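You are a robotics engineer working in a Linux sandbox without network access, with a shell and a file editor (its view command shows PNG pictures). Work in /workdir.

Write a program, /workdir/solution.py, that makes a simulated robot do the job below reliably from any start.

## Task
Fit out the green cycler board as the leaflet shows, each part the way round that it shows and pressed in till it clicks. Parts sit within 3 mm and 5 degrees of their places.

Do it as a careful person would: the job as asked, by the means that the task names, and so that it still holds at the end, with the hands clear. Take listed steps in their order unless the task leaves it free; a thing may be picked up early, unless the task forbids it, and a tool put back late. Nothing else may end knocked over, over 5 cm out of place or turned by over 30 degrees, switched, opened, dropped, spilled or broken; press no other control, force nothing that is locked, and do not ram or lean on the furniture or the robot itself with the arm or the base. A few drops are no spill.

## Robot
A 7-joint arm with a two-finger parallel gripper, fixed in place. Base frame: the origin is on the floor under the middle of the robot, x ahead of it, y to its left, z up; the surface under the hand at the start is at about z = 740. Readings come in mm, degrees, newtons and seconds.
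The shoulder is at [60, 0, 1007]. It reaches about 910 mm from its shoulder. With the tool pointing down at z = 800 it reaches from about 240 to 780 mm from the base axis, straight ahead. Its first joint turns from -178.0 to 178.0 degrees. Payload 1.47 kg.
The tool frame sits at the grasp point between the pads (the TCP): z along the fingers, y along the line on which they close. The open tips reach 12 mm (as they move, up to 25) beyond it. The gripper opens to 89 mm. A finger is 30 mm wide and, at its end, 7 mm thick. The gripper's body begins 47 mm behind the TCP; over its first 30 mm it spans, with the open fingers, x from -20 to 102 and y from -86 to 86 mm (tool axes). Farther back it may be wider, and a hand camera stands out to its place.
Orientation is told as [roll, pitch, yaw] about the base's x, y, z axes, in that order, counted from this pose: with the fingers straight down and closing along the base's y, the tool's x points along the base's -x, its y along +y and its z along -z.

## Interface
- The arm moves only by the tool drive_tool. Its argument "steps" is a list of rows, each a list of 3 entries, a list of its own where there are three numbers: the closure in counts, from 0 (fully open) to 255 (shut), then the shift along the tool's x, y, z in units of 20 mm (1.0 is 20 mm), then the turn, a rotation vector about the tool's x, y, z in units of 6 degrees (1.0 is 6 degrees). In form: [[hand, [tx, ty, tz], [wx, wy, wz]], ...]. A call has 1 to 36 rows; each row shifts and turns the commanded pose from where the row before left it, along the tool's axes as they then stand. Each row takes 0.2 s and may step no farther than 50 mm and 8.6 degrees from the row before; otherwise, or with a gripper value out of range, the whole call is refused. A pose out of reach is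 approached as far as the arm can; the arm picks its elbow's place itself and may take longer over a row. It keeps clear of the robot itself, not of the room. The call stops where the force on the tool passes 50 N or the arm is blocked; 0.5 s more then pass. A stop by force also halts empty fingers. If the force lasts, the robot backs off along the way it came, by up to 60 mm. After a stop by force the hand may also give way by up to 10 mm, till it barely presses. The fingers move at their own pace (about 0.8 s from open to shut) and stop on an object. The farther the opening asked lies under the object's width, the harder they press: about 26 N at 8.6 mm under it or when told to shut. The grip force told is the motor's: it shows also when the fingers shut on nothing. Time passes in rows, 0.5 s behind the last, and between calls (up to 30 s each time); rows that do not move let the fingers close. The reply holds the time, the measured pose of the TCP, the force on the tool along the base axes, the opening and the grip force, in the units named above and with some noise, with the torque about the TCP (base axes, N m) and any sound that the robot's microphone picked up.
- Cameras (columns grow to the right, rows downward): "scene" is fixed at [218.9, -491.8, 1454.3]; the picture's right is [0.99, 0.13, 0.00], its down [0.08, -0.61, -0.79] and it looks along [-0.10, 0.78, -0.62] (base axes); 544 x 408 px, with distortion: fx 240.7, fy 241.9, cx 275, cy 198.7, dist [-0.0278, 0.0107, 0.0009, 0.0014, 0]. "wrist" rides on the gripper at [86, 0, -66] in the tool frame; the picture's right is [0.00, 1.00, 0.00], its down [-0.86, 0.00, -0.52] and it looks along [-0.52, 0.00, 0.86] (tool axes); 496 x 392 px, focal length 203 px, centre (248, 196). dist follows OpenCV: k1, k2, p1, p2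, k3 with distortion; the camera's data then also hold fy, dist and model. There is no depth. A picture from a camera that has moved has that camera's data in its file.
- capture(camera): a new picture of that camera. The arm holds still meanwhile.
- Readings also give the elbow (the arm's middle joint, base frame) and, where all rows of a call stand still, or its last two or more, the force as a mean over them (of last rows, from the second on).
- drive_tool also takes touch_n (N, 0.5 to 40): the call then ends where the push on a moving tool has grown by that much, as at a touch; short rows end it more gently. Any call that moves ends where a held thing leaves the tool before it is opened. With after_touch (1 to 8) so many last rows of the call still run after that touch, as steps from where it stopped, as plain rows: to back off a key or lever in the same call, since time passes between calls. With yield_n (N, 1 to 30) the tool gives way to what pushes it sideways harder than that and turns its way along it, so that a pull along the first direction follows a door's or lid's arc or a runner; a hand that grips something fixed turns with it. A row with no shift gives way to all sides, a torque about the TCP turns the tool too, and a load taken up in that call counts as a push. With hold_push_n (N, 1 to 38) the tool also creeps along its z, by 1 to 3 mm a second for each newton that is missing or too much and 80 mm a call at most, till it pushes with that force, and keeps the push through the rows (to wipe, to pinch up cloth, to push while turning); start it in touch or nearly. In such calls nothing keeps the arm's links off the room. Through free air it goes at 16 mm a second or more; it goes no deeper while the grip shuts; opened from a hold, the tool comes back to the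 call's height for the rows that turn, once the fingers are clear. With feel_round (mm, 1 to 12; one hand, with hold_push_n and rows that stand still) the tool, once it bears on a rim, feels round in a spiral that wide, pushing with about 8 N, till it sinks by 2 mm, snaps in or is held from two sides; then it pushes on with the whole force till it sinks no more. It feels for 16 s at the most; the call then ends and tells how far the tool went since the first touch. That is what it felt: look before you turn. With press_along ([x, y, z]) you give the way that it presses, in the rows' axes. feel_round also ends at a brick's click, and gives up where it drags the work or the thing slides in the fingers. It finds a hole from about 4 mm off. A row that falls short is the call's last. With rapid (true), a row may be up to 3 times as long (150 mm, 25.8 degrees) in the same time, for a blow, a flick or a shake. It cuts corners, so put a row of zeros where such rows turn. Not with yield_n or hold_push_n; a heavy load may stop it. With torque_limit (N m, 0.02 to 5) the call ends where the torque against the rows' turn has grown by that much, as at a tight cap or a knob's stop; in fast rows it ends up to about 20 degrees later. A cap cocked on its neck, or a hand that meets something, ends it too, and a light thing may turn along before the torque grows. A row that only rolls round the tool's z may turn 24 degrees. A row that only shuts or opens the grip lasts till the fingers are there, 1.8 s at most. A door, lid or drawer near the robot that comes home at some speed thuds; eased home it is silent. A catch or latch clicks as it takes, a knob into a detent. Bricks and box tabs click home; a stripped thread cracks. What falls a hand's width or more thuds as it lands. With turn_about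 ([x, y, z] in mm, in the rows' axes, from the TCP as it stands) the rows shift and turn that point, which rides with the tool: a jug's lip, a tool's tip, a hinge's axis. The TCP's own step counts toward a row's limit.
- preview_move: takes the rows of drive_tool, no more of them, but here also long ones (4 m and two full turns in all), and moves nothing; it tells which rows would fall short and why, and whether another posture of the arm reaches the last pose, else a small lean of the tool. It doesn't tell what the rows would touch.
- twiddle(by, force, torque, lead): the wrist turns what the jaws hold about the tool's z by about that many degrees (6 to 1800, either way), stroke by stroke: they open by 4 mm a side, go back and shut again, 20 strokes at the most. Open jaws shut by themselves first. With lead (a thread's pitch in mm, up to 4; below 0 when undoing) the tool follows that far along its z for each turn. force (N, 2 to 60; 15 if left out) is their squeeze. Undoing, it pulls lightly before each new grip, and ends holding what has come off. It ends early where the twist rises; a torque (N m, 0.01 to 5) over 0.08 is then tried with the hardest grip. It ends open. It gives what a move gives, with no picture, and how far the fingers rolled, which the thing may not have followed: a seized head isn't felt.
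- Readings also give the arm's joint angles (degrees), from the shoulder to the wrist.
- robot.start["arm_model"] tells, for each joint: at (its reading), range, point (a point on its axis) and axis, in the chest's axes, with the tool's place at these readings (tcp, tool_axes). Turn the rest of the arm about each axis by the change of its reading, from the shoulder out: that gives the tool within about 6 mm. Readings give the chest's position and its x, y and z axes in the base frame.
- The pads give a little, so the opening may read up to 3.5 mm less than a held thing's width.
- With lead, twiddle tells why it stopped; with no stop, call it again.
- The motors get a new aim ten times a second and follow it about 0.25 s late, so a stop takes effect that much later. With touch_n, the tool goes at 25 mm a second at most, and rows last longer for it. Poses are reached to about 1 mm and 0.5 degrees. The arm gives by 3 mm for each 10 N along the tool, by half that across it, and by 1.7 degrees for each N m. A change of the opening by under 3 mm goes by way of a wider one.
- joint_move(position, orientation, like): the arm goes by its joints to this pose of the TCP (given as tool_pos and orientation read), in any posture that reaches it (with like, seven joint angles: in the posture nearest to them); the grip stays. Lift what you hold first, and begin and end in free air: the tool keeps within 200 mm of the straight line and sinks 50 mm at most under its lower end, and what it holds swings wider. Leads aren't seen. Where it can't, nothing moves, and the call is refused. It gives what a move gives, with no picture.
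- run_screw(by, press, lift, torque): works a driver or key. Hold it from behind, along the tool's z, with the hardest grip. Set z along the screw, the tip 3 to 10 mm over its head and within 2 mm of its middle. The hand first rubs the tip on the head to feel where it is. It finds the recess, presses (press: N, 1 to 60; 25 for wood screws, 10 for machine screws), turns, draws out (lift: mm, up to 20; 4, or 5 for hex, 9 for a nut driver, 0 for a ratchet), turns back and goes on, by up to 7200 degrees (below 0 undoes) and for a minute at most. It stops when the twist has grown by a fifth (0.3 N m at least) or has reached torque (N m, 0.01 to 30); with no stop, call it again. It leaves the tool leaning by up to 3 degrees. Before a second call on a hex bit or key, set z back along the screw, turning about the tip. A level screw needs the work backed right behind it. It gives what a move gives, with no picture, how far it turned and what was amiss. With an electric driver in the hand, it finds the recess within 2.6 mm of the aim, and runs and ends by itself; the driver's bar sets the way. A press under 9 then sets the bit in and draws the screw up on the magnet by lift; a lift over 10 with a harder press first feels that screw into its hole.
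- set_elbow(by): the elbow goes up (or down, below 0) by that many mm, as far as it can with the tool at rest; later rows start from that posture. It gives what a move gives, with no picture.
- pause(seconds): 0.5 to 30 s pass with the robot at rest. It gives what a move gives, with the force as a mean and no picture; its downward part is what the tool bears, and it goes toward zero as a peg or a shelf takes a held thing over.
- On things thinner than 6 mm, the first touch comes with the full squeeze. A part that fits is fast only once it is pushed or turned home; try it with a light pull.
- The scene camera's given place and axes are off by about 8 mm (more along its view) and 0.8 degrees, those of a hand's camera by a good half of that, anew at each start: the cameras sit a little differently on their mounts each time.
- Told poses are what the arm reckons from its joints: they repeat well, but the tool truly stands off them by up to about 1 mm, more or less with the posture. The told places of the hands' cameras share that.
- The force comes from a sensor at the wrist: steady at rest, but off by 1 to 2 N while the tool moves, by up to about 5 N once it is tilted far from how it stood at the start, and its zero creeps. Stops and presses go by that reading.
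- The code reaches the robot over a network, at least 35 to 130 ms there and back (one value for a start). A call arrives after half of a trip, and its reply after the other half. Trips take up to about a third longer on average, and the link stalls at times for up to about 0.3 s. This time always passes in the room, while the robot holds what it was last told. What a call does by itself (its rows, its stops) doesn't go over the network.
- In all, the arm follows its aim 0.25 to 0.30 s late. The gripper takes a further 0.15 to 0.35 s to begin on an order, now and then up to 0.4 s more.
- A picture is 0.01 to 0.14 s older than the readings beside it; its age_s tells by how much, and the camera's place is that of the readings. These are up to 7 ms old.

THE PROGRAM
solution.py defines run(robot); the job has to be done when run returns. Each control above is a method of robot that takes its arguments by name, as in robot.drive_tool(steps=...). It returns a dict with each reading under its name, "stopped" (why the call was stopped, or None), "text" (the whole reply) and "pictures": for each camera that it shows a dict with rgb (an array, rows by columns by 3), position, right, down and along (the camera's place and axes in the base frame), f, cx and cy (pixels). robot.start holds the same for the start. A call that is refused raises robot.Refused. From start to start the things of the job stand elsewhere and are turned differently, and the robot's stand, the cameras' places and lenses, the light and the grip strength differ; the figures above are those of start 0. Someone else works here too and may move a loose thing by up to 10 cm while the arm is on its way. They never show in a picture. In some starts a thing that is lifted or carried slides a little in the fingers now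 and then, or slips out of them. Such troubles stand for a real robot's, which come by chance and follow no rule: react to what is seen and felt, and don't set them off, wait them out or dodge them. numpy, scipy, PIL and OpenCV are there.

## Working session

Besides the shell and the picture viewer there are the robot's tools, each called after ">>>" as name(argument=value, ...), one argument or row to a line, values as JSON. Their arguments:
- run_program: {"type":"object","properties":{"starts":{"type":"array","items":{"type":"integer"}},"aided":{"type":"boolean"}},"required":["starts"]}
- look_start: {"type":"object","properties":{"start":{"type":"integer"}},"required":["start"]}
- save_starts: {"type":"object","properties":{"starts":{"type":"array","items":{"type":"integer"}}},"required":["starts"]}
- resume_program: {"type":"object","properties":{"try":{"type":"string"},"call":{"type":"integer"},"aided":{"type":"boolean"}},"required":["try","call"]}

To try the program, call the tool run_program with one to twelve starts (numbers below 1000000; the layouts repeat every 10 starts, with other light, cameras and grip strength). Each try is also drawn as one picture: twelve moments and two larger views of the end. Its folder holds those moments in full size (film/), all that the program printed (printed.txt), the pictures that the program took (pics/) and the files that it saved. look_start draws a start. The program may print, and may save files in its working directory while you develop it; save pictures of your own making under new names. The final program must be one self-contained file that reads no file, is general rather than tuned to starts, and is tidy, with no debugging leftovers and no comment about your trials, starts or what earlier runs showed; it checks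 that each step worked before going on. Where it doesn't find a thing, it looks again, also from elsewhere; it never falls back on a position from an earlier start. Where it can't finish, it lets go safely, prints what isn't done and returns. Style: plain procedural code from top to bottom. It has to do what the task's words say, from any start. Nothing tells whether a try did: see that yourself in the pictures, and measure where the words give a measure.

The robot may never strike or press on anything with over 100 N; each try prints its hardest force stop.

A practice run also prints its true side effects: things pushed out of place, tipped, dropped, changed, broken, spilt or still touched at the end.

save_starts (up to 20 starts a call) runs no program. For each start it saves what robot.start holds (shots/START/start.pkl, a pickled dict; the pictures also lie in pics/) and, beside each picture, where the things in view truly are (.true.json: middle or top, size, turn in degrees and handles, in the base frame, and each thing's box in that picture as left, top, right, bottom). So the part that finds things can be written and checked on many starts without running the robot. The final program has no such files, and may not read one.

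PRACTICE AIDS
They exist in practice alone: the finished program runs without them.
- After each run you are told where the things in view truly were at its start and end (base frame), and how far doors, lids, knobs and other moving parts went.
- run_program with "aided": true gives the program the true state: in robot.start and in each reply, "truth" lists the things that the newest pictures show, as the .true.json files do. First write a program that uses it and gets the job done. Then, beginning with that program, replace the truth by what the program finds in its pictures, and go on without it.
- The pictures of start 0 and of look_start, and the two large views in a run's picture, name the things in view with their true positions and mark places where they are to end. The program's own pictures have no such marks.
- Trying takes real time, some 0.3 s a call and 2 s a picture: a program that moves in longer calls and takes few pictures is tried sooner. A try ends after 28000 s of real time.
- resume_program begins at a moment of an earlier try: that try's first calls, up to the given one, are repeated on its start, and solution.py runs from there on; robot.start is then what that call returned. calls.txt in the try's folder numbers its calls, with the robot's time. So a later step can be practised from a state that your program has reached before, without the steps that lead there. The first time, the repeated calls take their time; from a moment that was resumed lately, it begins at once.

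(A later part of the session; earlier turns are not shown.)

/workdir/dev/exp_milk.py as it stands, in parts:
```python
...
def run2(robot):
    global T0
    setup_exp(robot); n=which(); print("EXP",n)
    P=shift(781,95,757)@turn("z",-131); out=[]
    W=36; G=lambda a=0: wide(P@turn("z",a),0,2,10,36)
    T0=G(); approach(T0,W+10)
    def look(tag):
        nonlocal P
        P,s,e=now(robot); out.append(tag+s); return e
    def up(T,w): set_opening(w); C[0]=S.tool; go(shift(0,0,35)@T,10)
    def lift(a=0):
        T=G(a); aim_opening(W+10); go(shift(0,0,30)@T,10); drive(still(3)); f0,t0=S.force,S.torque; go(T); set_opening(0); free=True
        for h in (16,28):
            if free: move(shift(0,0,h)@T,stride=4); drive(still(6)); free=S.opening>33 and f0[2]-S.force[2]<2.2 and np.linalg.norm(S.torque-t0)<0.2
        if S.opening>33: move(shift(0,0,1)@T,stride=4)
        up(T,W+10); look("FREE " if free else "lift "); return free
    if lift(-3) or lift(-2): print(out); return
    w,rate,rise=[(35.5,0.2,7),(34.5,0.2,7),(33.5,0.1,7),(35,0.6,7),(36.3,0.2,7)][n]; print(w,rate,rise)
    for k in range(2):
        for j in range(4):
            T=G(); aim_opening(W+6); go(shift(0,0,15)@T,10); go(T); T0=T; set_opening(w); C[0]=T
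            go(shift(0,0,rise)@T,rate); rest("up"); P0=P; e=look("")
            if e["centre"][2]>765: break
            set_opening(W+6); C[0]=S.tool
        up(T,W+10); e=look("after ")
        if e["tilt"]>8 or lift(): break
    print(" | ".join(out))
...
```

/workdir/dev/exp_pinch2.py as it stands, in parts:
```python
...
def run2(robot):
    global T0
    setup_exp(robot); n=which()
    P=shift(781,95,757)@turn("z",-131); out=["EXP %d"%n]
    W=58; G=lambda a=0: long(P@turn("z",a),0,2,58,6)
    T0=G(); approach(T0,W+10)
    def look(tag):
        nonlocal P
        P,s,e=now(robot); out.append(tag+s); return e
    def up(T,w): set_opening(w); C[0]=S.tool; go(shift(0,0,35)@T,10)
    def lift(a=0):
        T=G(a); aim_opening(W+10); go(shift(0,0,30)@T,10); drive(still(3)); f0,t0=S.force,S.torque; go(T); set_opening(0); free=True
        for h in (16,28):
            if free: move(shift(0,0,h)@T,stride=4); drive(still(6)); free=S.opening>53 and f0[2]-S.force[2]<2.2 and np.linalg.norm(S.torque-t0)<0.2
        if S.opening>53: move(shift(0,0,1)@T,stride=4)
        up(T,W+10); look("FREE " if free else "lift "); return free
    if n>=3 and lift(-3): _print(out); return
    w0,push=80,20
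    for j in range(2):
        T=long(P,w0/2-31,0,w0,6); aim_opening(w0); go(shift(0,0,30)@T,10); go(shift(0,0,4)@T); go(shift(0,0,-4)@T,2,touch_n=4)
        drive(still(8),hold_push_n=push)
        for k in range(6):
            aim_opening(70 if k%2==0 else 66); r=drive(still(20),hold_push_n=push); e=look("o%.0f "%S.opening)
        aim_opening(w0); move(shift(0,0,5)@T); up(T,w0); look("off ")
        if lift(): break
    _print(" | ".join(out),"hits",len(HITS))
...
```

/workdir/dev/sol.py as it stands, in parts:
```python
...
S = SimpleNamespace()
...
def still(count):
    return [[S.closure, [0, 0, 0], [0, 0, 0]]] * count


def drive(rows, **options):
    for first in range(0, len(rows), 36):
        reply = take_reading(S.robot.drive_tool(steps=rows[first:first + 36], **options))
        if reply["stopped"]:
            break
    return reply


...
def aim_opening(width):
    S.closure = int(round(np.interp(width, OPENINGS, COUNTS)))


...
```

```bash
cd /workdir; python - <<'E'
s=open('dev/exp_pinch2.py').read()
s=s.replace("if n>=3 and lift(-3)","if lift(-3)").replace("w0,push=80,20","w0,push=78,15").replace("for j in range(2):","for j in range(4):")
s=s.replace("""        for k in range(6):
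            aim_opening(70 if k%2==0 else 66); r=drive(still(20),hold_push_n=push); e=look("o%.0f "%S.opening)
""","""        for w in (68,62):
            aim_opening(w); r=drive(still(20),hold_push_n=push); e=look("o%.0f F%.0f "%(S.opening,(S.force@B)[1]))
""")
open('dev/exp_pinch2.py','w').write(s)
E
rm -rf /tmp/explock; mkdir /tmp/explock; cat dev/sol.py dev/exp_stuck.py dev/exp_pinch2.py > solution.py
```

```text
(no output)
```

>>> run_program(
  starts=[1,11,21,31,41],
  aided=true,
)

```text
start 1: the program ran to its end; ended at 116 s after 70 calls; force stops 0; side effects: none; picture: runs/055_start1/film.png
truly, at the start (base frame, mm): blue relay middle [334.0, 633.0, 758.0], turned 33.0 degrees; red fuse middle [397.0, 209.0, 744.0], turned -90.0 degrees; terminal block middle [775.0, 19.0, 753.0], turned -172.0 degrees; grey relay middle [145.0, 472.0, 758.0], turned -175.0 degrees; yellow fuse middle [377.0, 254.0, 748.0], turned -26.0 degrees; terminal block middle [369.0, 157.0, 753.0], turned -145.0 degrees; grey relay middle [325.0, 197.0, 758.0], turned 172.0 degrees; blue fuse middle [377.0, 395.0, 748.0], turned -168.0 degrees; terminal block middle [431.0, 139.0, 753.0], turned -72.0 degrees; blue relay middle [279.0, 271.0, 758.0], turned 164.0 degrees; green fuse middle [384.0, 544.0, 744.0], turned -112.0 degrees; terminal block middle [493.0, 94.0, 753.0], turned -147.0 degrees; converter module middle [781.0, 95.0, 760.0], turned -131.0 degrees; display module middle [508.0, 16.0, 750.0], turned -59.0 degrees; red knob middle [698.0, -6.0, 765.0], turned -10.0 degrees; white knob middle [665.0, -25.0, 765.0], turned -27.0 degrees
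truly, at the end (base frame, mm): blue relay middle [334.0, 633.0, 758.0], turned 33.0 degrees; red fuse middle [397.0, 209.0, 744.0], turned -90.0 degrees; terminal block middle [775.0, 19.0, 753.0], turned -172.0 degrees; grey relay middle [145.0, 472.0, 758.0], turned -175.0 degrees; yellow fuse middle [377.0, 254.0, 748.0], turned -26.0 degrees; terminal block middle [369.0, 157.0, 753.0], turned -145.0 degrees; grey relay middle [325.0, 197.0, 758.0], turned 172.0 degrees; blue fuse middle [377.0, 395.0, 748.0], turned -168.0 degrees; terminal block middle [431.0, 139.0, 753.0], turned -72.0 degrees; blue relay middle [279.0, 271.0, 758.0], turned 164.0 degrees; green fuse middle [384.0, 544.0, 744.0], turned -112.0 degrees; terminal block middle [493.0, 94.0, 753.0], turned -147.0 degrees; converter module middle [769.0, 96.0, 760.0], turned -137.0 degrees; display module middle [508.0, 16.0, 750.0], turned -59.0 degrees; red knob middle [684.0, -7.0, 765.0], turned -16.0 degrees; white knob middle [616.0, -31.0, 765.0], turned -39.0 degrees
EXP 3 | lift 5/-1 z0 y-4 t0 | o71 F-1 -1/-1 z0 y-4 t0 | o64 F0 -4/-3 z0 y-5 t0 | off -9/-4 z2 y-5 t1 | lift -8/-2 z0 y-5 t0 | o70 F-4 -8/-6 z0 y-7 t1 | o64 F-0 -8/-7 z0 y-6 t1 | off -8/-8 z0 y-6 t0 | FREE -9/-8 z0 y-6 t0 hits 0

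start 11: the program ran to its end; ended at 69 s after 45 calls; force stops 0; side effects: none; picture: runs/055_start11/film.png
truly, at the start (base frame, mm): blue relay middle [334.0, 633.0, 758.0], turned 33.0 degrees; red fuse middle [397.0, 209.0, 744.0], turned -90.0 degrees; terminal block middle [775.0, 19.0, 753.0], turned -172.0 degrees; grey relay middle [145.0, 472.0, 758.0], turned -175.0 degrees; yellow fuse middle [377.0, 254.0, 748.0], turned -26.0 degrees; terminal block middle [369.0, 157.0, 753.0], turned -145.0 degrees; grey relay middle [325.0, 197.0, 758.0], turned 172.0 degrees; blue fuse middle [377.0, 395.0, 748.0], turned -168.0 degrees; terminal block middle [431.0, 139.0, 753.0], turned -72.0 degrees; blue relay middle [279.0, 271.0, 758.0], turned 164.0 degrees; green fuse middle [384.0, 544.0, 744.0], turned -112.0 degrees; terminal block middle [493.0, 94.0, 753.0], turned -147.0 degrees; converter module middle [781.0, 95.0, 760.0], turned -131.0 degrees; display module middle [508.0, 16.0, 750.0], turned -59.0 degrees; red knob middle [698.0, -6.0, 765.0], turned -10.0 degrees; white knob middle [665.0, -25.0, 765.0], turned -27.0 degrees
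truly, at the end (base frame, mm): blue relay middle [334.0, 633.0, 758.0], turned 33.0 degrees; red fuse middle [397.0, 209.0, 744.0], turned -90.0 degrees; terminal block middle [775.0, 19.0, 753.0], turned -172.0 degrees; grey relay middle [145.0, 472.0, 758.0], turned -175.0 degrees; yellow fuse middle [377.0, 254.0, 748.0], turned -26.0 degrees; terminal block middle [369.0, 157.0, 753.0], turned -145.0 degrees; grey relay middle [325.0, 197.0, 758.0], turned 172.0 degrees; blue fuse middle [377.0, 395.0, 748.0], turned -168.0 degrees; terminal block middle [431.0, 139.0, 753.0], turned -72.0 degrees; blue relay middle [279.0, 271.0, 758.0], turned 164.0 degrees; green fuse middle [384.0, 544.0, 744.0], turned -112.0 degrees; terminal block middle [493.0, 94.0, 753.0], turned -147.0 degrees; converter module middle [770.0, 95.0, 760.0], turned -137.0 degrees; display module middle [508.0, 16.0, 750.0], turned -59.0 degrees; red knob middle [682.0, -2.0, 765.0], turned -15.0 degrees; white knob middle [648.0, -18.0, 765.0], turned -36.0 degrees
EXP 0 | lift -4/-4 z0 y-5 t0 | o72 F-2 -11/-4 z0 y-5 t0 | o64 F3 -11/-4 z4 y-5 t2 | off -10/-7 z0 y-6 t0 | FREE -8/-8 z0 y-6 t0 hits 0

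start 21: the program ran to its end; ended at 115 s after 69 calls; force stops 0; side effects: none; picture: runs/055_start21/film.png
truly, at the start (base frame, mm): blue relay middle [334.0, 633.0, 758.0], turned 33.0 degrees; red fuse middle [397.0, 209.0, 744.0], turned -90.0 degrees; terminal block middle [775.0, 19.0, 753.0], turned -172.0 degrees; grey relay middle [145.0, 472.0, 758.0], turned -175.0 degrees; yellow fuse middle [377.0, 254.0, 748.0], turned -26.0 degrees; terminal block middle [369.0, 157.0, 753.0], turned -145.0 degrees; grey relay middle [325.0, 197.0, 758.0], turned 172.0 degrees; blue fuse middle [377.0, 395.0, 748.0], turned -168.0 degrees; terminal block middle [431.0, 139.0, 753.0], turned -72.0 degrees; blue relay middle [279.0, 271.0, 758.0], turned 164.0 degrees; green fuse middle [384.0, 544.0, 744.0], turned -112.0 degrees; terminal block middle [493.0, 94.0, 753.0], turned -147.0 degrees; converter module middle [781.0, 95.0, 760.0], turned -131.0 degrees; display module middle [508.0, 16.0, 750.0], turned -59.0 degrees; red knob middle [698.0, -6.0, 765.0], turned -10.0 degrees; white knob middle [665.0, -25.0, 765.0], turned -27.0 degrees
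truly, at the end (base frame, mm): red fuse middle [397.0, 209.0, 744.0], turned -90.0 degrees; terminal block middle [775.0, 19.0, 753.0], turned -171.0 degrees; grey relay middle [145.0, 472.0, 758.0], turned -175.0 degrees; yellow fuse middle [377.0, 254.0, 748.0], turned -26.0 degrees; terminal block middle [369.0, 157.0, 753.0], turned -145.0 degrees; grey relay middle [325.0, 197.0, 758.0], turned 172.0 degrees; blue fuse middle [377.0, 395.0, 748.0], turned -168.0 degrees; terminal block middle [431.0, 139.0, 753.0], turned -72.0 degrees; blue relay middle [279.0, 271.0, 758.0], turned 164.0 degrees; terminal block middle [493.0, 94.0, 753.0], turned -147.0 degrees; converter module middle [774.0, 90.0, 760.0], turned -138.0 degrees; display module middle [508.0, 16.0, 750.0], turned -59.0 degrees; red knob middle [684.0, -5.0, 765.0], turned -23.0 degrees; white knob middle [649.0, -21.0, 765.0], turned -33.0 degrees; heat sink middle [809.0, 202.0, 751.0], turned 104.0 degrees; module holder middle [672.0, 57.0, 752.0], turned -52.0 degrees
EXP 2 | lift 4/1 z0 y-4 t0 | o70 F-1 -10/0 z1 y-4 t0 | o65 F4 -10/-1 z4 y-4 t2 | off -10/-1 z0 y-4 t0 | lift -5/-5 z0 y-6 t0 | o70 F-3 -6/-6 z1 y-6 t1 | o64 F1 -5/-6 z5 y-6 t1 | off -4/-8 z0 y-7 t0 | FREE -1/-8 z0 y-7 t0 hits 0

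start 31: the program ran to its end; ended at 67 s after 45 calls; force stops 0; side effects: none; picture: runs/055_start31/film.png
truly, at the start (base frame, mm): blue relay middle [334.0, 633.0, 758.0], turned 33.0 degrees; red fuse middle [397.0, 209.0, 744.0], turned -90.0 degrees; terminal block middle [775.0, 19.0, 753.0], turned -172.0 degrees; grey relay middle [145.0, 472.0, 758.0], turned -175.0 degrees; yellow fuse middle [377.0, 254.0, 748.0], turned -26.0 degrees; terminal block middle [369.0, 157.0, 753.0], turned -145.0 degrees; grey relay middle [325.0, 197.0, 758.0], turned 172.0 degrees; blue fuse middle [377.0, 395.0, 748.0], turned -168.0 degrees; terminal block middle [431.0, 139.0, 753.0], turned -72.0 degrees; blue relay middle [279.0, 271.0, 758.0], turned 164.0 degrees; green fuse middle [384.0, 544.0, 744.0], turned -112.0 degrees; terminal block middle [493.0, 94.0, 753.0], turned -147.0 degrees; converter module middle [781.0, 95.0, 760.0], turned -131.0 degrees; display module middle [508.0, 16.0, 750.0], turned -59.0 degrees; red knob middle [698.0, -6.0, 765.0], turned -10.0 degrees; white knob middle [665.0, -25.0, 765.0], turned -27.0 degrees
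truly, at the end (base frame, mm): red fuse middle [397.0, 209.0, 744.0], turned -90.0 degrees; terminal block middle [775.0, 17.0, 753.0], turned -160.0 degrees; grey relay middle [145.0, 472.0, 758.0], turned -175.0 degrees; yellow fuse middle [377.0, 254.0, 748.0], turned -26.0 degrees; terminal block middle [369.0, 157.0, 753.0], turned -145.0 degrees; grey relay middle [325.0, 197.0, 758.0], turned 172.0 degrees; blue fuse middle [377.0, 395.0, 748.0], turned -168.0 degrees; terminal block middle [431.0, 139.0, 753.0], turned -72.0 degrees; blue relay middle [279.0, 271.0, 758.0], turned 164.0 degrees; terminal block middle [493.0, 94.0, 753.0], turned -147.0 degrees; converter module middle [775.0, 88.0, 763.0], turned -134.0 degrees; display module middle [508.0, 16.0, 750.0], turned -59.0 degrees; red knob middle [685.0, -16.0, 765.0], turned -25.0 degrees; white knob middle [648.0, -28.0, 765.0], turned -34.0 degrees; heat sink middle [809.0, 202.0, 751.0], turned 104.0 degrees; module holder middle [671.0, 52.0, 752.0], turned -51.0 degrees
EXP 4 | lift 8/-10 z0 y-5 t0 | o72 F-1 0/-10 z4 y-5 t3 | o61 F0 -1/-11 z4 y-5 t5 | off -2/-11 z4 y-5 t7 | FREE 1/-9 z3 y-3 t10 hits 0

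start 41: the program ran to its end; ended at 193 s after 118 calls; force stops 0; side effects: none; picture: runs/055_start41/film.png
truly, at the start (base frame, mm): blue relay middle [334.0, 633.0, 758.0], turned 33.0 degrees; red fuse middle [397.0, 209.0, 744.0], turned -90.0 degrees; terminal block middle [775.0, 19.0, 753.0], turned -172.0 degrees; grey relay middle [145.0, 472.0, 758.0], turned -175.0 degrees; yellow fuse middle [377.0, 254.0, 748.0], turned -26.0 degrees; terminal block middle [369.0, 157.0, 753.0], turned -145.0 degrees; grey relay middle [325.0, 197.0, 758.0], turned 172.0 degrees; blue fuse middle [377.0, 395.0, 748.0], turned -168.0 degrees; terminal block middle [431.0, 139.0, 753.0], turned -72.0 degrees; blue relay middle [279.0, 271.0, 758.0], turned 164.0 degrees; green fuse middle [384.0, 544.0, 744.0], turned -112.0 degrees; terminal block middle [493.0, 94.0, 753.0], turned -147.0 degrees; converter module middle [781.0, 95.0, 760.0], turned -131.0 degrees; display module middle [508.0, 16.0, 750.0], turned -59.0 degrees; red knob middle [698.0, -6.0, 765.0], turned -10.0 degrees; white knob middle [665.0, -25.0, 765.0], turned -27.0 degrees
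truly, at the end (base frame, mm): blue relay middle [334.0, 633.0, 758.0], turned 33.0 degrees; red fuse middle [397.0, 209.0, 744.0], turned -90.0 degrees; terminal block middle [777.0, 16.0, 753.0], turned -161.0 degrees; grey relay middle [145.0, 472.0, 758.0], turned -175.0 degrees; yellow fuse middle [377.0, 254.0, 748.0], turned -26.0 degrees; terminal block middle [369.0, 157.0, 753.0], turned -145.0 degrees; grey relay middle [325.0, 197.0, 758.0], turned 172.0 degrees; blue fuse middle [377.0, 395.0, 748.0], turned -168.0 degrees; terminal block middle [431.0, 139.0, 753.0], turned -72.0 degrees; blue relay middle [279.0, 271.0, 758.0], turned 164.0 degrees; green fuse middle [384.0, 544.0, 744.0], turned -112.0 degrees; terminal block middle [493.0, 94.0, 753.0], turned -147.0 degrees; converter module middle [765.0, 82.0, 760.0], turned -138.0 degrees; display module middle [508.0, 16.0, 750.0], turned -59.0 degrees; red knob middle [626.0, -11.0, 765.0], turned -20.0 degrees; heat sink middle [809.0, 202.0, 751.0], turned 104.0 degrees
EXP 1 | lift 2/-2 z0 y-4 t0 | o70 F-3 -1/-3 z0 y-5 t0 | o64 F-2 -4/-6 z0 y-5 t0 | off -9/-6 z0 y-5 t0 | lift -6/-4 z0 y-5 t0 | o71 F-1 -4/-7 z0 y-6 t1 | o64 F-1 -5/-11 z0 y-6 t0 | off -5/-11 z0 y-6 t0 | lift -4/-9 z0 y-6 t0 | o71 F-1 -4/-11 z0 y-7 t0 | o65 F-0 -2/-15 z0 y-7 t1 | off -2/-15 z0 y-7 t0 | lift 0/-14 z0 y-7 t0 | o71 F2 -1/-16 z2 y-7 t0 | o65 F-2 -1/-19 z0 y-8 t0 | off -1/-20 z2 y-7 t1 | lift -2/-21 z0 y-7 t0 hits 0
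```

```bash
cd /workdir; cat src/h_room.py; sed -n 1,217p src/j_grips.py
```

```text
# ---------------------------------------------------------------- room for the hand

MAP_LOW, MAP_SIZE = np.array([-680, -360]), (760, 1240)
FINGER_MARGINS, BODY_MARGINS = (0.5, 1.5, 3, 5), (3, 5, 8, 12)


def height_map(things, heights):
    """A map of heights over the bench, by the square mm, with these things added."""
    heights = heights.copy()
    for shape, T in things:
        M = inv(S.board) @ T
        for piece in shape.solids:
            corners = apply(M, corners_of(piece.mid, piece.half))[:, :2] - MAP_LOW
            low, high = (np.clip(edge, 0, MAP_SIZE[::-1]).astype(int) for edge in (corners.min(0), corners.max(0) + 2))
            x, y = np.meshgrid(np.arange(low[0], high[0]) + MAP_LOW[0], np.arange(low[1], high[1]) + MAP_LOW[1])
            sky = apply(inv(M), np.stack([x, y, np.full(x.shape, 500)], -1))
            patch = heights[low[1]:high[1], low[0]:high[0]]
            np.maximum(patch, 500 - cast(sky, np.broadcast_to(np.float32(-M[2, :3]), sky.shape), piece), out=patch)
    return heights


def widened(heights, margins):
    return np.stack([cv2.dilate(heights, np.ones((2 * int(margin) + 1,) * 2, np.uint8)) for margin in margins], -1)


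def lay_ground():
    """Maps the things that stay where they are."""
    S.heights = height_map(S.fixtures + placed(S.fitted), np.zeros(MAP_SIZE, np.float32))
    S.ground_high, S.ground_low = (spread_out(S.heights, np.ones((5, 5), np.uint8)) for spread_out in (cv2.dilate, cv2.erode))
    busy = np.maximum(S.heights, S.clutter.clip(0, 100))
    S.air_for_hand, S.air_for_arm = widened(np.maximum(busy, 54), [15])[..., 0] + 10, widened(np.maximum(busy, 25 * on_bench()), [50])[..., 0] + 60


def room_for(things):
    """The heights that the fingers and the rest of the hand must stay over, for each of their margins."""
    heights = height_map(things, S.heights)
    return SimpleNamespace(heights=heights, fingers=widened(heights, FINGER_MARGINS) + 0.8, body=widened(heights, BODY_MARGINS) + np.float32(BODY_MARGINS),
                           clutter=S.clutter)


def shell(x, y, z, step):
    """Points on the faces of the block that spans these three ranges."""
    axes = [np.linspace(low, high, int(np.ceil(abs(high - low) / step)) + 1) for low, high in (x, y, z)]
    points = np.stack(np.meshgrid(*axes), -1).reshape(-1, 3)
    return points[((points == points.min(0)) | (points == points.max(0))).any(1)]


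def finger_points(opening, step):
    y, z = opening / 2, fingertip(opening)
    one = np.vstack([shell((-15, 15), (y, y + 6.3), (z, z - 15), step), shell((-15, 15), (y, y + 6.3), (z - 20, z - 40), 2 * step),
                     shell((-8.5, 8.5), (y + 7, y + 14), (z - 11.5, z - 42), 2 * step)])
    return np.vstack([one, one * (1, -1, 1)])


def body_points(opening):
    links = np.array([(x, *(np.multiply(a, 1 - t) + np.multiply(b, t))) for wide, outline in finger_outlines(opening)[2:] for x in (-wide, 0, wide)
                      for a, b in zip(outline[:3], outline[1:4]) for t in (0, 0.25, 0.5, 0.75)])
    return np.vstack([links, links * (1, -1, 1), PALM])


PALM = np.vstack([shell((-22, 22), (-50, 50), (-47, -48), 14), shell((-28, 28), (-50, 50), (-85, -86), 14), shell((-35, 35), (-50, 50), (-120, -150), 25),
                  shell((-56, -28), (-16, 16), (-83, -125), 16), shell((68, 106), (-13, 13), (-62, -110), 14), shell((35, 68), (-13, 13), (-105, -130), 26),
                  [(45 * np.cos(a), 45 * np.sin(a), z) for a in np.arange(12) * np.pi / 6 for z in range(-190, -300, -25)]])


def depths_in(levels, tools, points):
    """For each pose of the tool, how deep these points of it reach into a map of heights, or into each of a stack of maps."""
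    places = apply(np.float32(inv(S.board) @ tools), points)
    cells = (places[..., :2] - MAP_LOW + 0.5).astype(int)
    heights = levels[cells[..., 1].clip(0, MAP_SIZE[0] - 1), cells[..., 0].clip(0, MAP_SIZE[1] - 1)]
    return (heights - places[..., 2].reshape(places.shape[:2] + (1,) * (levels.ndim - 2))).max(1, initial=-1e6)


def crowding(room, tools, opening, step=3.0):
    """For each pose of the hand: 0 with room to spare, more the nearer it comes to things, infinite where it would touch them."""
    fingers, body = finger_points(opening, step), body_points(opening)
    near = np.hstack([depths_in(room.fingers, tools, fingers), depths_in(room.body, tools, body)]) > 0
    unsure = depths_in(room.clutter, tools, fingers).clip(0) / 12 + (depths_in(room.clutter, tools, body) + 5).clip(0) / 4
    return np.where(near[:, 0] | near[:, 4], np.inf, near @ (0, 1.2, 0.5, 0.2, 0, 0.6, 0.3, 0.15) + unsure)


def arm_depths(joints):
    """For each posture, how far the wrist and the forearm are too low over what lies under them."""
    points = forward(joints)[1]
    return np.max([depths_in(S.air_for_arm, np.array([shift(place) for place in points[:, 5] + t * (points[:, 3] - points[:, 5])]), np.zeros((1, 3)))
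                   for t in (0, 0.25, 0.5)], 0)


def hand_and_load():
    """Points that outline the hand and what it holds, in the tool's frame."""
    load = [apply(S.load, S.held.shape.corners)] if S.held else []
    return np.vstack([finger_points(S.opening, 99), finger_points(np.interp(S.closure, COUNTS[::-1], OPENINGS[::-1]), 99), body_points(OPENINGS[-1]), *load])


def aloft(tool):
    """A pose straight above this one, in which the hand and what it holds are clear of the parts on the bench and on the board."""
    return shift(0, 0, max(0, S.board[2, 3] + 76 - apply(tool, hand_and_load())[:, 2].min())) @ tool


def upright(tool, share):
    """A pose with this share of its lean taken out."""
    return shift(tool[:3, 3]) @ turn(np.cross(tool[:3, 2], -UP) + 1e-9, share * tilt_of(tool)) @ pose(tool[:3, :3])


def porches(tool, joints):
    """Ways from a pose to where the arm can swing: straight up, then perhaps forward, away from the leaflet, and upright.
    Each with its length, its poses, and the posture at its end."""
    ways, outline = [], hand_and_load()
    clutter, back = widened(S.clutter.clip(0, 100), [10])[..., 0] + 10, apply(inv(S.board), tool[:3, 3])[1]
    for forth in np.unique((back - np.array([300, 90, 20, -50, -120])).clip(0)):
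        line = np.array([shift(-t * S.board[:3, 1]) @ aloft(tool) for t in np.linspace(0, forth, 12)])
        least = depths_in(clutter, line, outline).max().clip(0)
        for higher, share in itertools.product((0, 30, 80), (0, 0.5, 1) if tilt_of(tool) > 15 else (0,)):
            over, front = shift(0, 0, least + higher) @ line[[0, -1]]
            ways.append((forth + 1.5 * higher + 200 * share, [over, front, upright(front, share)]))
    ends, good = solve_joints(np.array([poses[-1] for _, poses in ways]), np.tile(joints, (len(ways), 1)), 20)
    return [SimpleNamespace(length=length, poses=poses, joints=end) for (length, poses), end, fine in zip(ways, ends, good) if fine]


def pass_through(poses):
    """Takes the tool through these poses, leaving out those that it is at already. Whether it came to the last."""
    steps = [pose_after for before, pose_after in zip([S.tool, *poses], poses) if not alike(before, pose_after, 1.5)]
    if steps:
        move(*steps)
    return alike(S.tool, poses[-1], 3)


def can_swing(start, end):
    """Whether the arm stays well clear of everything as it goes by its joints from one posture to another."""
    joints = np.linspace(start, end, 8 + int(np.abs(end - start).max() / 0.06))
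    return depths_in(S.air_for_hand, forward(joints)[0], hand_and_load()).max() < 0 and arm_depths(joints).max() < 0


def alike(one, other, within):
    return np.linalg.norm((one - other)[:3, 3]) < within and angle_between(one, other) < within


def swing_across(goal, joints):
    """Goes by the joints to a pose, in shorter stages where a long one is refused, and by rows where a short one is. Whether it got there."""
    left, refusals = 1 + int(np.abs(joints - S.joints).max() / 2.1), 0
    while left:
        posture = S.joints + (joints - S.joints) / left
        tool = goal if left == 1 else forward(posture[None])[0][0]
        try:
            stopped = swing(tool, posture)["stopped"]
        except S.robot.Refused:
            note("refused", left, np.degrees(S.joints).round(), np.degrees(posture).round())  #DEV
            refusals += 1
            if refusals < 5 and np.abs(posture - S.joints).max() > 0.3:
                left *= 2
                continue
            stopped = move(tool, stride=5, touch_n=12)["stopped"] or not can_swing(S.joints, joints)
        if stopped:
            return False
        left -= 1
    return True


def route(outs, ins):
    """The shortest way out and way in between which the arm can swing, if need be by way of a high, plain posture."""
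    pairs = sorted(itertools.product(outs, ins), key=lambda pair: pair[0].length + pair[1].length)
    for out, into in pairs:
        if out.length + into.length < 330 and can_swing(out.joints, into.joints):
            return out, [], into
    if pairs:
        ends = np.array([end.joints for end in pairs[0]])
        high = np.r_[bearing_of(forward(ends)[0]).mean(), np.radians((-15, 0, 115, 0, 80)), ends[:, 6].mean()]
        out, into = (next((end for end in sorted(some, key=lambda end: end.length) if can_swing(end.joints, high)), None) for some in (outs, ins))
        if out and into:
            return out, [high], into
    return None


def unfold():
    """Takes the tool up, to the front and upright, out of a posture from which the arm cannot swing."""
    over, (x, y, _) = aloft(S.tool), apply(inv(S.board), S.tool[:3, 3])
    front = shift(S.board[:3, 1] * min(-40 - y, 0) + 30 * UP) @ over
    note("unfold", np.degrees(S.joints).round())  #DEV
    pass_through([over, front, pose(upright(over, 1)[:3, :3], apply(S.board, (np.clip(x, -250, 250), -40, 240)))])


def travel(goal, joints=None):
    """Takes the tool up, across and down to a pose. Whether it got there."""
    if np.linalg.norm((S.tool - goal)[:2, 3]) < 12 and angle_between(S.tool, goal) < 12:
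        return pass_through([goal])
    ins = porches(goal, postures(goal[None])[0][0] if joints is None else joints)
    for _ in range(5 if ins else 0):
        outs = porches(S.tool, S.joints)
        for out in outs:
            out.joints = S.joints if alike(out.poses[-1], S.tool, 2) else out.joints
        way = route(outs, ins)
        if way is None and S.tool[2, 3] < S.board[2, 3] + 220:
            unfold()
            continue
        if way is None or not pass_through(way[0].poses):
            break
        out, high, into = way
        if can_swing(S.joints, [*high, into.joints][0]):
            arrived = all(swing_across(forward(posture[None])[0][0], posture) for posture in high) and swing_across(into.poses[-1], into.joints)
            if out.length + into.length > 200 or high or np.abs(S.joints - into.joints).max() > 0.3: note("way", round(out.length), round(into.length), "high" * len(high), np.degrees(S.joints - into.joints).round())  #DEV
            return arrived and pass_through([*into.poses[::-1], goal])
    note("no way", spot(S.tool), spot(goal))  #DEV
    return False


# ---------------------------------------------------------------- choosing grips

GAPS = ((5.0, 0.0), (2.5, 0.8))
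SETTING_DOWN = 3.0
FACES = np.array([turn("x", 0), turn("x", -90), turn("x", 90), turn("y", 90), turn("y", -90), turn("x", 180)])


def grips_of(shape):
    """The ways to hold a part: the tool's pose in the part's frame, the width that it closes on, a number that is shared by grips
    with the same direction, and how poor the hold is for carrying and for pressing."""
    body, rows = shape.body, []
    pins = [b for b in shape.solids[1:] if b.half[0] > 3.5 and b.mid[1] == 0]
    for k in (0,) + (() if shape.round else (1,)) + ((2,) if pins or shape.round else ()):
        side, up = np.delete(np.eye(3), k, 0)
        width, middle = 2 * body.half[k] + shape.pins * (k == 2), body.mid - UP * shape.pins / 2 * (k == 2)
        barrel = shape.round and k == 0
        along, high = np.meshgrid(spread(3 if barrel else body.half @ side, 1), spread(body.half @ up, 1))
        face = along.reshape(-1, 1) * side + high.reshape(-1, 1) * up
        face = face[np.hypot(face[:, 0], face[:, 1]) < body.half[0]] if shape.round else face
        for angle, hand in itertools.product(range(0, 360, 10), (1, -1)):
            z, y = np.sin(np.radians(angle)) * side - np.cos(np.radians(angle)) * up, hand * np.eye(3)[k]
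            R = np.stack([np.cross(y, z), y, z], 1)
            reach = body.half[0] if shape.round and k == 2 else np.abs(z) @ body.half
            for tip, aside in itertools.product(np.arange(3.5 - reach, min(reach + 8, 33 - reach), 1.25), range(-24, 25, 4)):
                under = face[(face @ z < tip - 0.5) & (np.abs(face @ R[:, 0] - aside) < 14.5)]
                firm = np.sqrt(len(under) * (2 if barrel else 1))
                if firm > 4.5 and (k < 2 or not pins or any(b.mid @ z < tip - 1.5 and abs(b.mid @ R[:, 0] - aside) < 13 for b in pins)):
                    lever = abs(under.mean(0) @ side) * (3 if barrel else 1)
                    carry = (9 / firm) ** 2 + np.linalg.norm(under.mean(0)) / 40 + abs(aside) / 60 + width / 150 + 1.5 * (k == 2)
                    press = carry + (12 / firm) ** 2 + (lever / (0.3 * firm)) ** 2 if k < 2 else np.inf
                    rows.append((pose(R, middle + R @ (aside, 0, tip - fingertip(width))), width, 1000 * k + 2 * angle + hand + 1, carry, press))
    return SimpleNamespace(**dict(zip(("tools", "widths", "ways", "carry", "press"), map(np.array, zip(*rows)))))


def tilt_of(tools):
    return np.degrees(np.arccos((-tools[..., 2, 2]).clip(-1, 1)))


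def way_out(tools):
    """The direction in which the fingers leave a part: as near to straight up as they can slide along its faces."""
    return unit(UP - tools[..., :3, 1] * tools[..., 2:3, 1])


def raised(tools, by):
    tools = tools.copy()
    tools[..., :3, 3] += by * way_out(tools)
    return tools


def awkwardness(tools, widths):
    """The least that these poses of the hand cost on open ground: more the more they lean, infinite where they would meet that ground."""
    costs = (tilt_of(tools) / 55) ** 2 + (np.degrees(np.arcsin(np.abs(tools[:, 2, 1]).clip(0, 1))) / 35) ** 2
    for width in np.unique(widths):
        for points, margin in ((finger_points(width, 99), 0.8), (body_points(width + 10), 5)):
            outer = points[ConvexHull(points).vertices]
            costs[(widths == width) & ((tools[:, 2, :3] @ outer.T).min(1) + tools[:, 2, 3] < S.board[2, 3] + margin)] = np.inf
    return np.where(tilt_of(tools) < 66, costs, np.inf)


def within_reach(tools, ways, costs):
    """The costs, raised by the arm's strain, and infinite for each direction of grip that it cannot take up with something to spare."""
    ways = ways * 100 + (np.linalg.norm(tools[:, :2, 3], axis=1).clip(740, 1100) - 740) // 6
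    usable = np.flatnonzero(np.isfinite(costs))
    kinds, first = np.unique(ways[usable], return_index=True)
    if len(kinds) == 0:
        return costs
    far = raised(tools[usable[first]], 30)
    far[:, :2, 3] += 6 * unit(far[:, :2, 3])
    joints, good = postures(far)
    strains = np.where(good & (arm_depths(joints) < -30), strain(joints, far), np.inf)
    return costs + strains[np.searchsorted(kinds, ways).clip(0, len(kinds) - 1)]


def squeeze_in(room, tools, widths, spans):
    """What it costs to bring the fingers to these poses among the things in the room, and how wide they open there.
    They must clear a span, and close to a width."""
    costs, openings = np.full(len(tools), np.inf), np.zeros(len(tools))
    for width, span in np.unique(np.column_stack([widths, np.maximum(widths, np.ceil(spans - 0.3))]), axis=0):
        some = np.flatnonzero((widths == width) & (np.maximum(widths, np.ceil(spans - 0.3)) == span))
        some = some[depths_in(room.fingers, tools[some], finger_points(span + 3, 16))[:, 0] < 0]
        shut = crowding(room, tools[some], width)
        some, shut = some[np.isfinite(shut)], shut[np.isfinite(shut)]
        for gap, price in GAPS if len(some) and span < 80 else ():
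            cost = np.maximum(shut, crowding(room, tools[some], span + 2 * gap)) + price
            askew = np.isfinite(cost) & (np.abs(tools[some, 2, 1]) > 0.08)
            for back in (8, 18, 35) if askew.any() else ():
                cost[askew] = np.maximum(cost[askew], crowding(room, raised(tools[some[askew]], back), span + 2 * gap, 5))
            better = cost < costs[some]
            costs[some[better]], openings[some[better]] = cost[better], span + 2 * gap
    for failed in S.failures:
        costs += 2.5 * ((angle_between(tools, failed) < 17) & (np.linalg.norm((tools - failed)[:, :3, 3], axis=1) < 25))
    return costs, openings


def cheapest(room, least, widths, *ends):
    """Gives the cost, the number and the openings of the grips that fit in at each end (tool poses and spans), cheapest first."""
    order, pool = np.argsort(least)[:np.isfinite(least).sum()], []
    for first in range(0, len(order), 150):
        some = order[first:first + 150]
        while pool and pool[0][0] <= least[some[0]] + 0.15:
            yield heapq.heappop(pool)
        costs, openings = least[some], np.zeros((len(some), len(ends)))
        for n, (tools, spans) in enumerate(ends):
            alive = np.isfinite(costs)
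            cost, openings[alive, n] = squeeze_in(room, tools[some[alive]], widths[some[alive]], spans[some[alive]])
            costs[alive] += cost
        for cost, number, opening in zip(costs, some, openings):
            if np.isfinite(cost):
                heapq.heappush(pool, (cost, number, tuple(opening)))
    yield from sorted(pool)


def options(grips, poses, prices):
    """The grips that are possible on open ground for a part at any of these poses, with the least that each costs."""
    parts = []
    for n, T in enumerate(poses):
        some = np.flatnonzero(np.isfinite(prices) & (grips.tools[:, :3, 2] @ T[2, :3] < -0.4))
        tools = T @ grips.tools[some]
        least = awkwardness(tools, grips.widths[some]) + prices[some]
        parts.append([column[np.isfinite(least)] for column in (tools, some, grips.ways[some] + 10000 * n, least, np.full(len(some), n))])
    tools, numbers, ways, least, which = map(np.concatenate, zip(*parts))
    return SimpleNamespace(tools=tools, numbers=numbers, least=within_reach(tools, ways, least), which=which, widths=grips.widths[numbers])


def pick_options(part, grips, skews):
    """The grips on a part where it lies. A part that is taken askew is held by two edges, or turns in between the fingers."""
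    shape, middle, T = part.shape, shift(middle_of(part)), part.pose
    poses, prices = [middle @ turn("z", skew) @ inv(middle) @ T for skew in skews], [(skew / 13) ** 2 + 0.7 * (skew != 0) for skew in skews]
    if shape.round and abs(T[2, 2]) > 0.9:
        poses, prices = [T @ turn("z", a) for a in range(0, 180, 15)], np.zeros(12)
    elif shape.round:
        poses = [U @ turn("z", np.degrees(np.arctan2(-T[2, 0], T[2, 1]))) for U in poses]
    found = options(grips, poses, 0 * grips.carry)
    found.least += np.array(prices)[found.which]
    across = np.einsum("nj,nkj->nk", found.tools[:, :3, 1], apply(T, shape.corners if not shape.round else shape.rim)[None] - found.tools[:, None, :3, 3])
    found.spans = 2 * np.abs(across).max(1)
    return found


def steady_faces(shape):
    return FACES[1:3] if shape.name.endswith("fuse") else FACES[[0, 1, 5]] if shape.round else FACES


def resting_on(shape, face, place, yaw=0.0):
    """The pose of a part that lies on one of its faces at a place."""
    T = turn("z", yaw) @ face @ shift(-shape.body.mid)
    return shift(place - UP * apply(T, shape.corners)[:, 2].min()) @ T


def straight_in(room, picks, seats):
    """The best move that takes a part to its seat in one grip."""
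    order = np.lexsort((seats.least, seats.numbers))
    first, last = (np.searchsorted(seats.numbers[order], picks.numbers, side) for side in ("left", "right"))
    one = np.concatenate([np.flatnonzero(first + k < last) for k in range(6)])
    two = order[np.concatenate([first[first + k < last] + k for k in range(6)])]
    for cost, n, openings in cheapest(room, picks.least[one] + seats.least[two], picks.widths[one], (picks.tools[one], picks.spans[one]), (seats.tools[two], picks.widths[one])):
        return SimpleNamespace(cost=cost, pick=picks.tools[one[n]], number=picks.numbers[one[n]], openings=openings, place=shift(0, 0, 2) @ seats.tools[two[n]], seated=True)
    return None


def by_way_of_rest(room, part, others, picks, seats, limit):
    """The best move that sets a part down, in the open, in such a way that it can be taken from there to its seat."""
    shape, grips = part.shape, S.grips[part.shape.name]
    faces = steady_faces(shape)
    lying = [awkwardness(resting_on(shape, face, S.board[:3, 3]) @ grips.tools, grips.widths) for face in faces]
    onward, empty = [], room_for([])
    for flat in lying:
        cost, n, _ = next(cheapest(empty, seats.least + flat[seats.numbers], seats.widths, (seats.tools, seats.widths)), (np.inf, 0, ()))
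        onward.append((cost, seats.numbers[n]))
    onward = [min([direct] + [(SETTING_DOWN + (flat + other + grips.carry).min() + further[0], (flat + other + grips.carry).argmin())
                              for other, further in zip(lying, onward)]) for flat, direct in zip(lying, onward)]
    totals = np.array([flat + cost for flat, (cost, _) in zip(lying, onward)])
    least = picks.least + (SETTING_DOWN + grips.carry + totals.min(0))[picks.numbers]
    for cost, n, openings in itertools.islice(cheapest(room, np.where(least < limit, least, np.inf), picks.widths, (picks.tools, picks.spans)), 0, 60, 12):
        face = totals[:, picks.numbers[n]].argmin()
        rest = choose_rest(room, part, others, faces[face], *((grips.tools[k], grips.widths[k]) for k in (picks.numbers[n], onward[face][1])))
        if rest is not None and cost < limit:
            return SimpleNamespace(cost=cost, pick=picks.tools[n], number=picks.numbers[n], openings=(openings[0], rest[1]), place=rest[0], seated=False)
    return None


def choose_rest(room, part, others, face, *grips):
    """Where to set a part down in the first of two grips so that the second can follow: the tool's pose and its opening."""
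    clear = np.linalg.norm(part.shape.body.half) + 12
    places = [place for place in S.rests if all(np.linalg.norm((place - middle_of(other))[:2]) > clear + np.linalg.norm(other.shape.body.half) for other in others)]
    if not places:
        return None
    poses = np.array([resting_on(part.shape, face, place, yaw + 15) for place in places for yaw in range(0, 360, 30)])
    (first, width), (second, next_width) = ((poses @ tool, np.full(len(poses), across)) for tool, across in grips)
    least = (np.linalg.norm(poses[:, :2, 3] - S.board[:2, 3], axis=1) + np.linalg.norm(poses[:, :2, 3] - middle_of(part)[:2], axis=1)) / 1500
    least = least + np.abs(np.linalg.norm(poses[:, :2, 3], axis=1) - 540) / 400 + squeeze_in(room, second, next_width, next_width)[0]
    for tools in (first, second):
        least = within_reach(tools, np.arange(len(poses)), least)
    for _, n, openings in cheapest(room, least, width, (first, width)):
        return first[n], openings[0]
    return None


def plan_move(part, seat, others, aside=False):
    """The best next move of a part: straight into its seat, or else (or to put it aside) to a rest."""
    shape, room = part.shape, room_for(placed(others))
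    if shape.name not in S.grips:
        S.grips[shape.name] = grips_of(shape)
    grips, best = S.grips[shape.name], None
    seats = options(grips, [shift(0, 0, -2) @ seat @ turn("z", a) for a in shape.fits], grips.press)
    seats.least += (tilt_of(seats.tools) / 45) ** 2
    for skews, enough in (((0,), 5.5), ((-24, -12, 12, 24), 0)):
        picks = pick_options(part, grips, skews)
        plan = None if aside or skews[0] else straight_in(room, picks, seats)
        best = plan if best is None or (plan is not None and plan.cost < best.cost) else best
        if best is None or best.cost > SETTING_DOWN + 1.5:
            best = by_way_of_rest(room, part, others, picks, seats, np.inf if best is None else best.cost) or best
        if best is not None and (best.cost < enough or (not best.seated and squeeze_in(room, best.pick[None], *[grips.widths[[best.number]]] * 2)[0][0] < 1)):
            break
    return best
```

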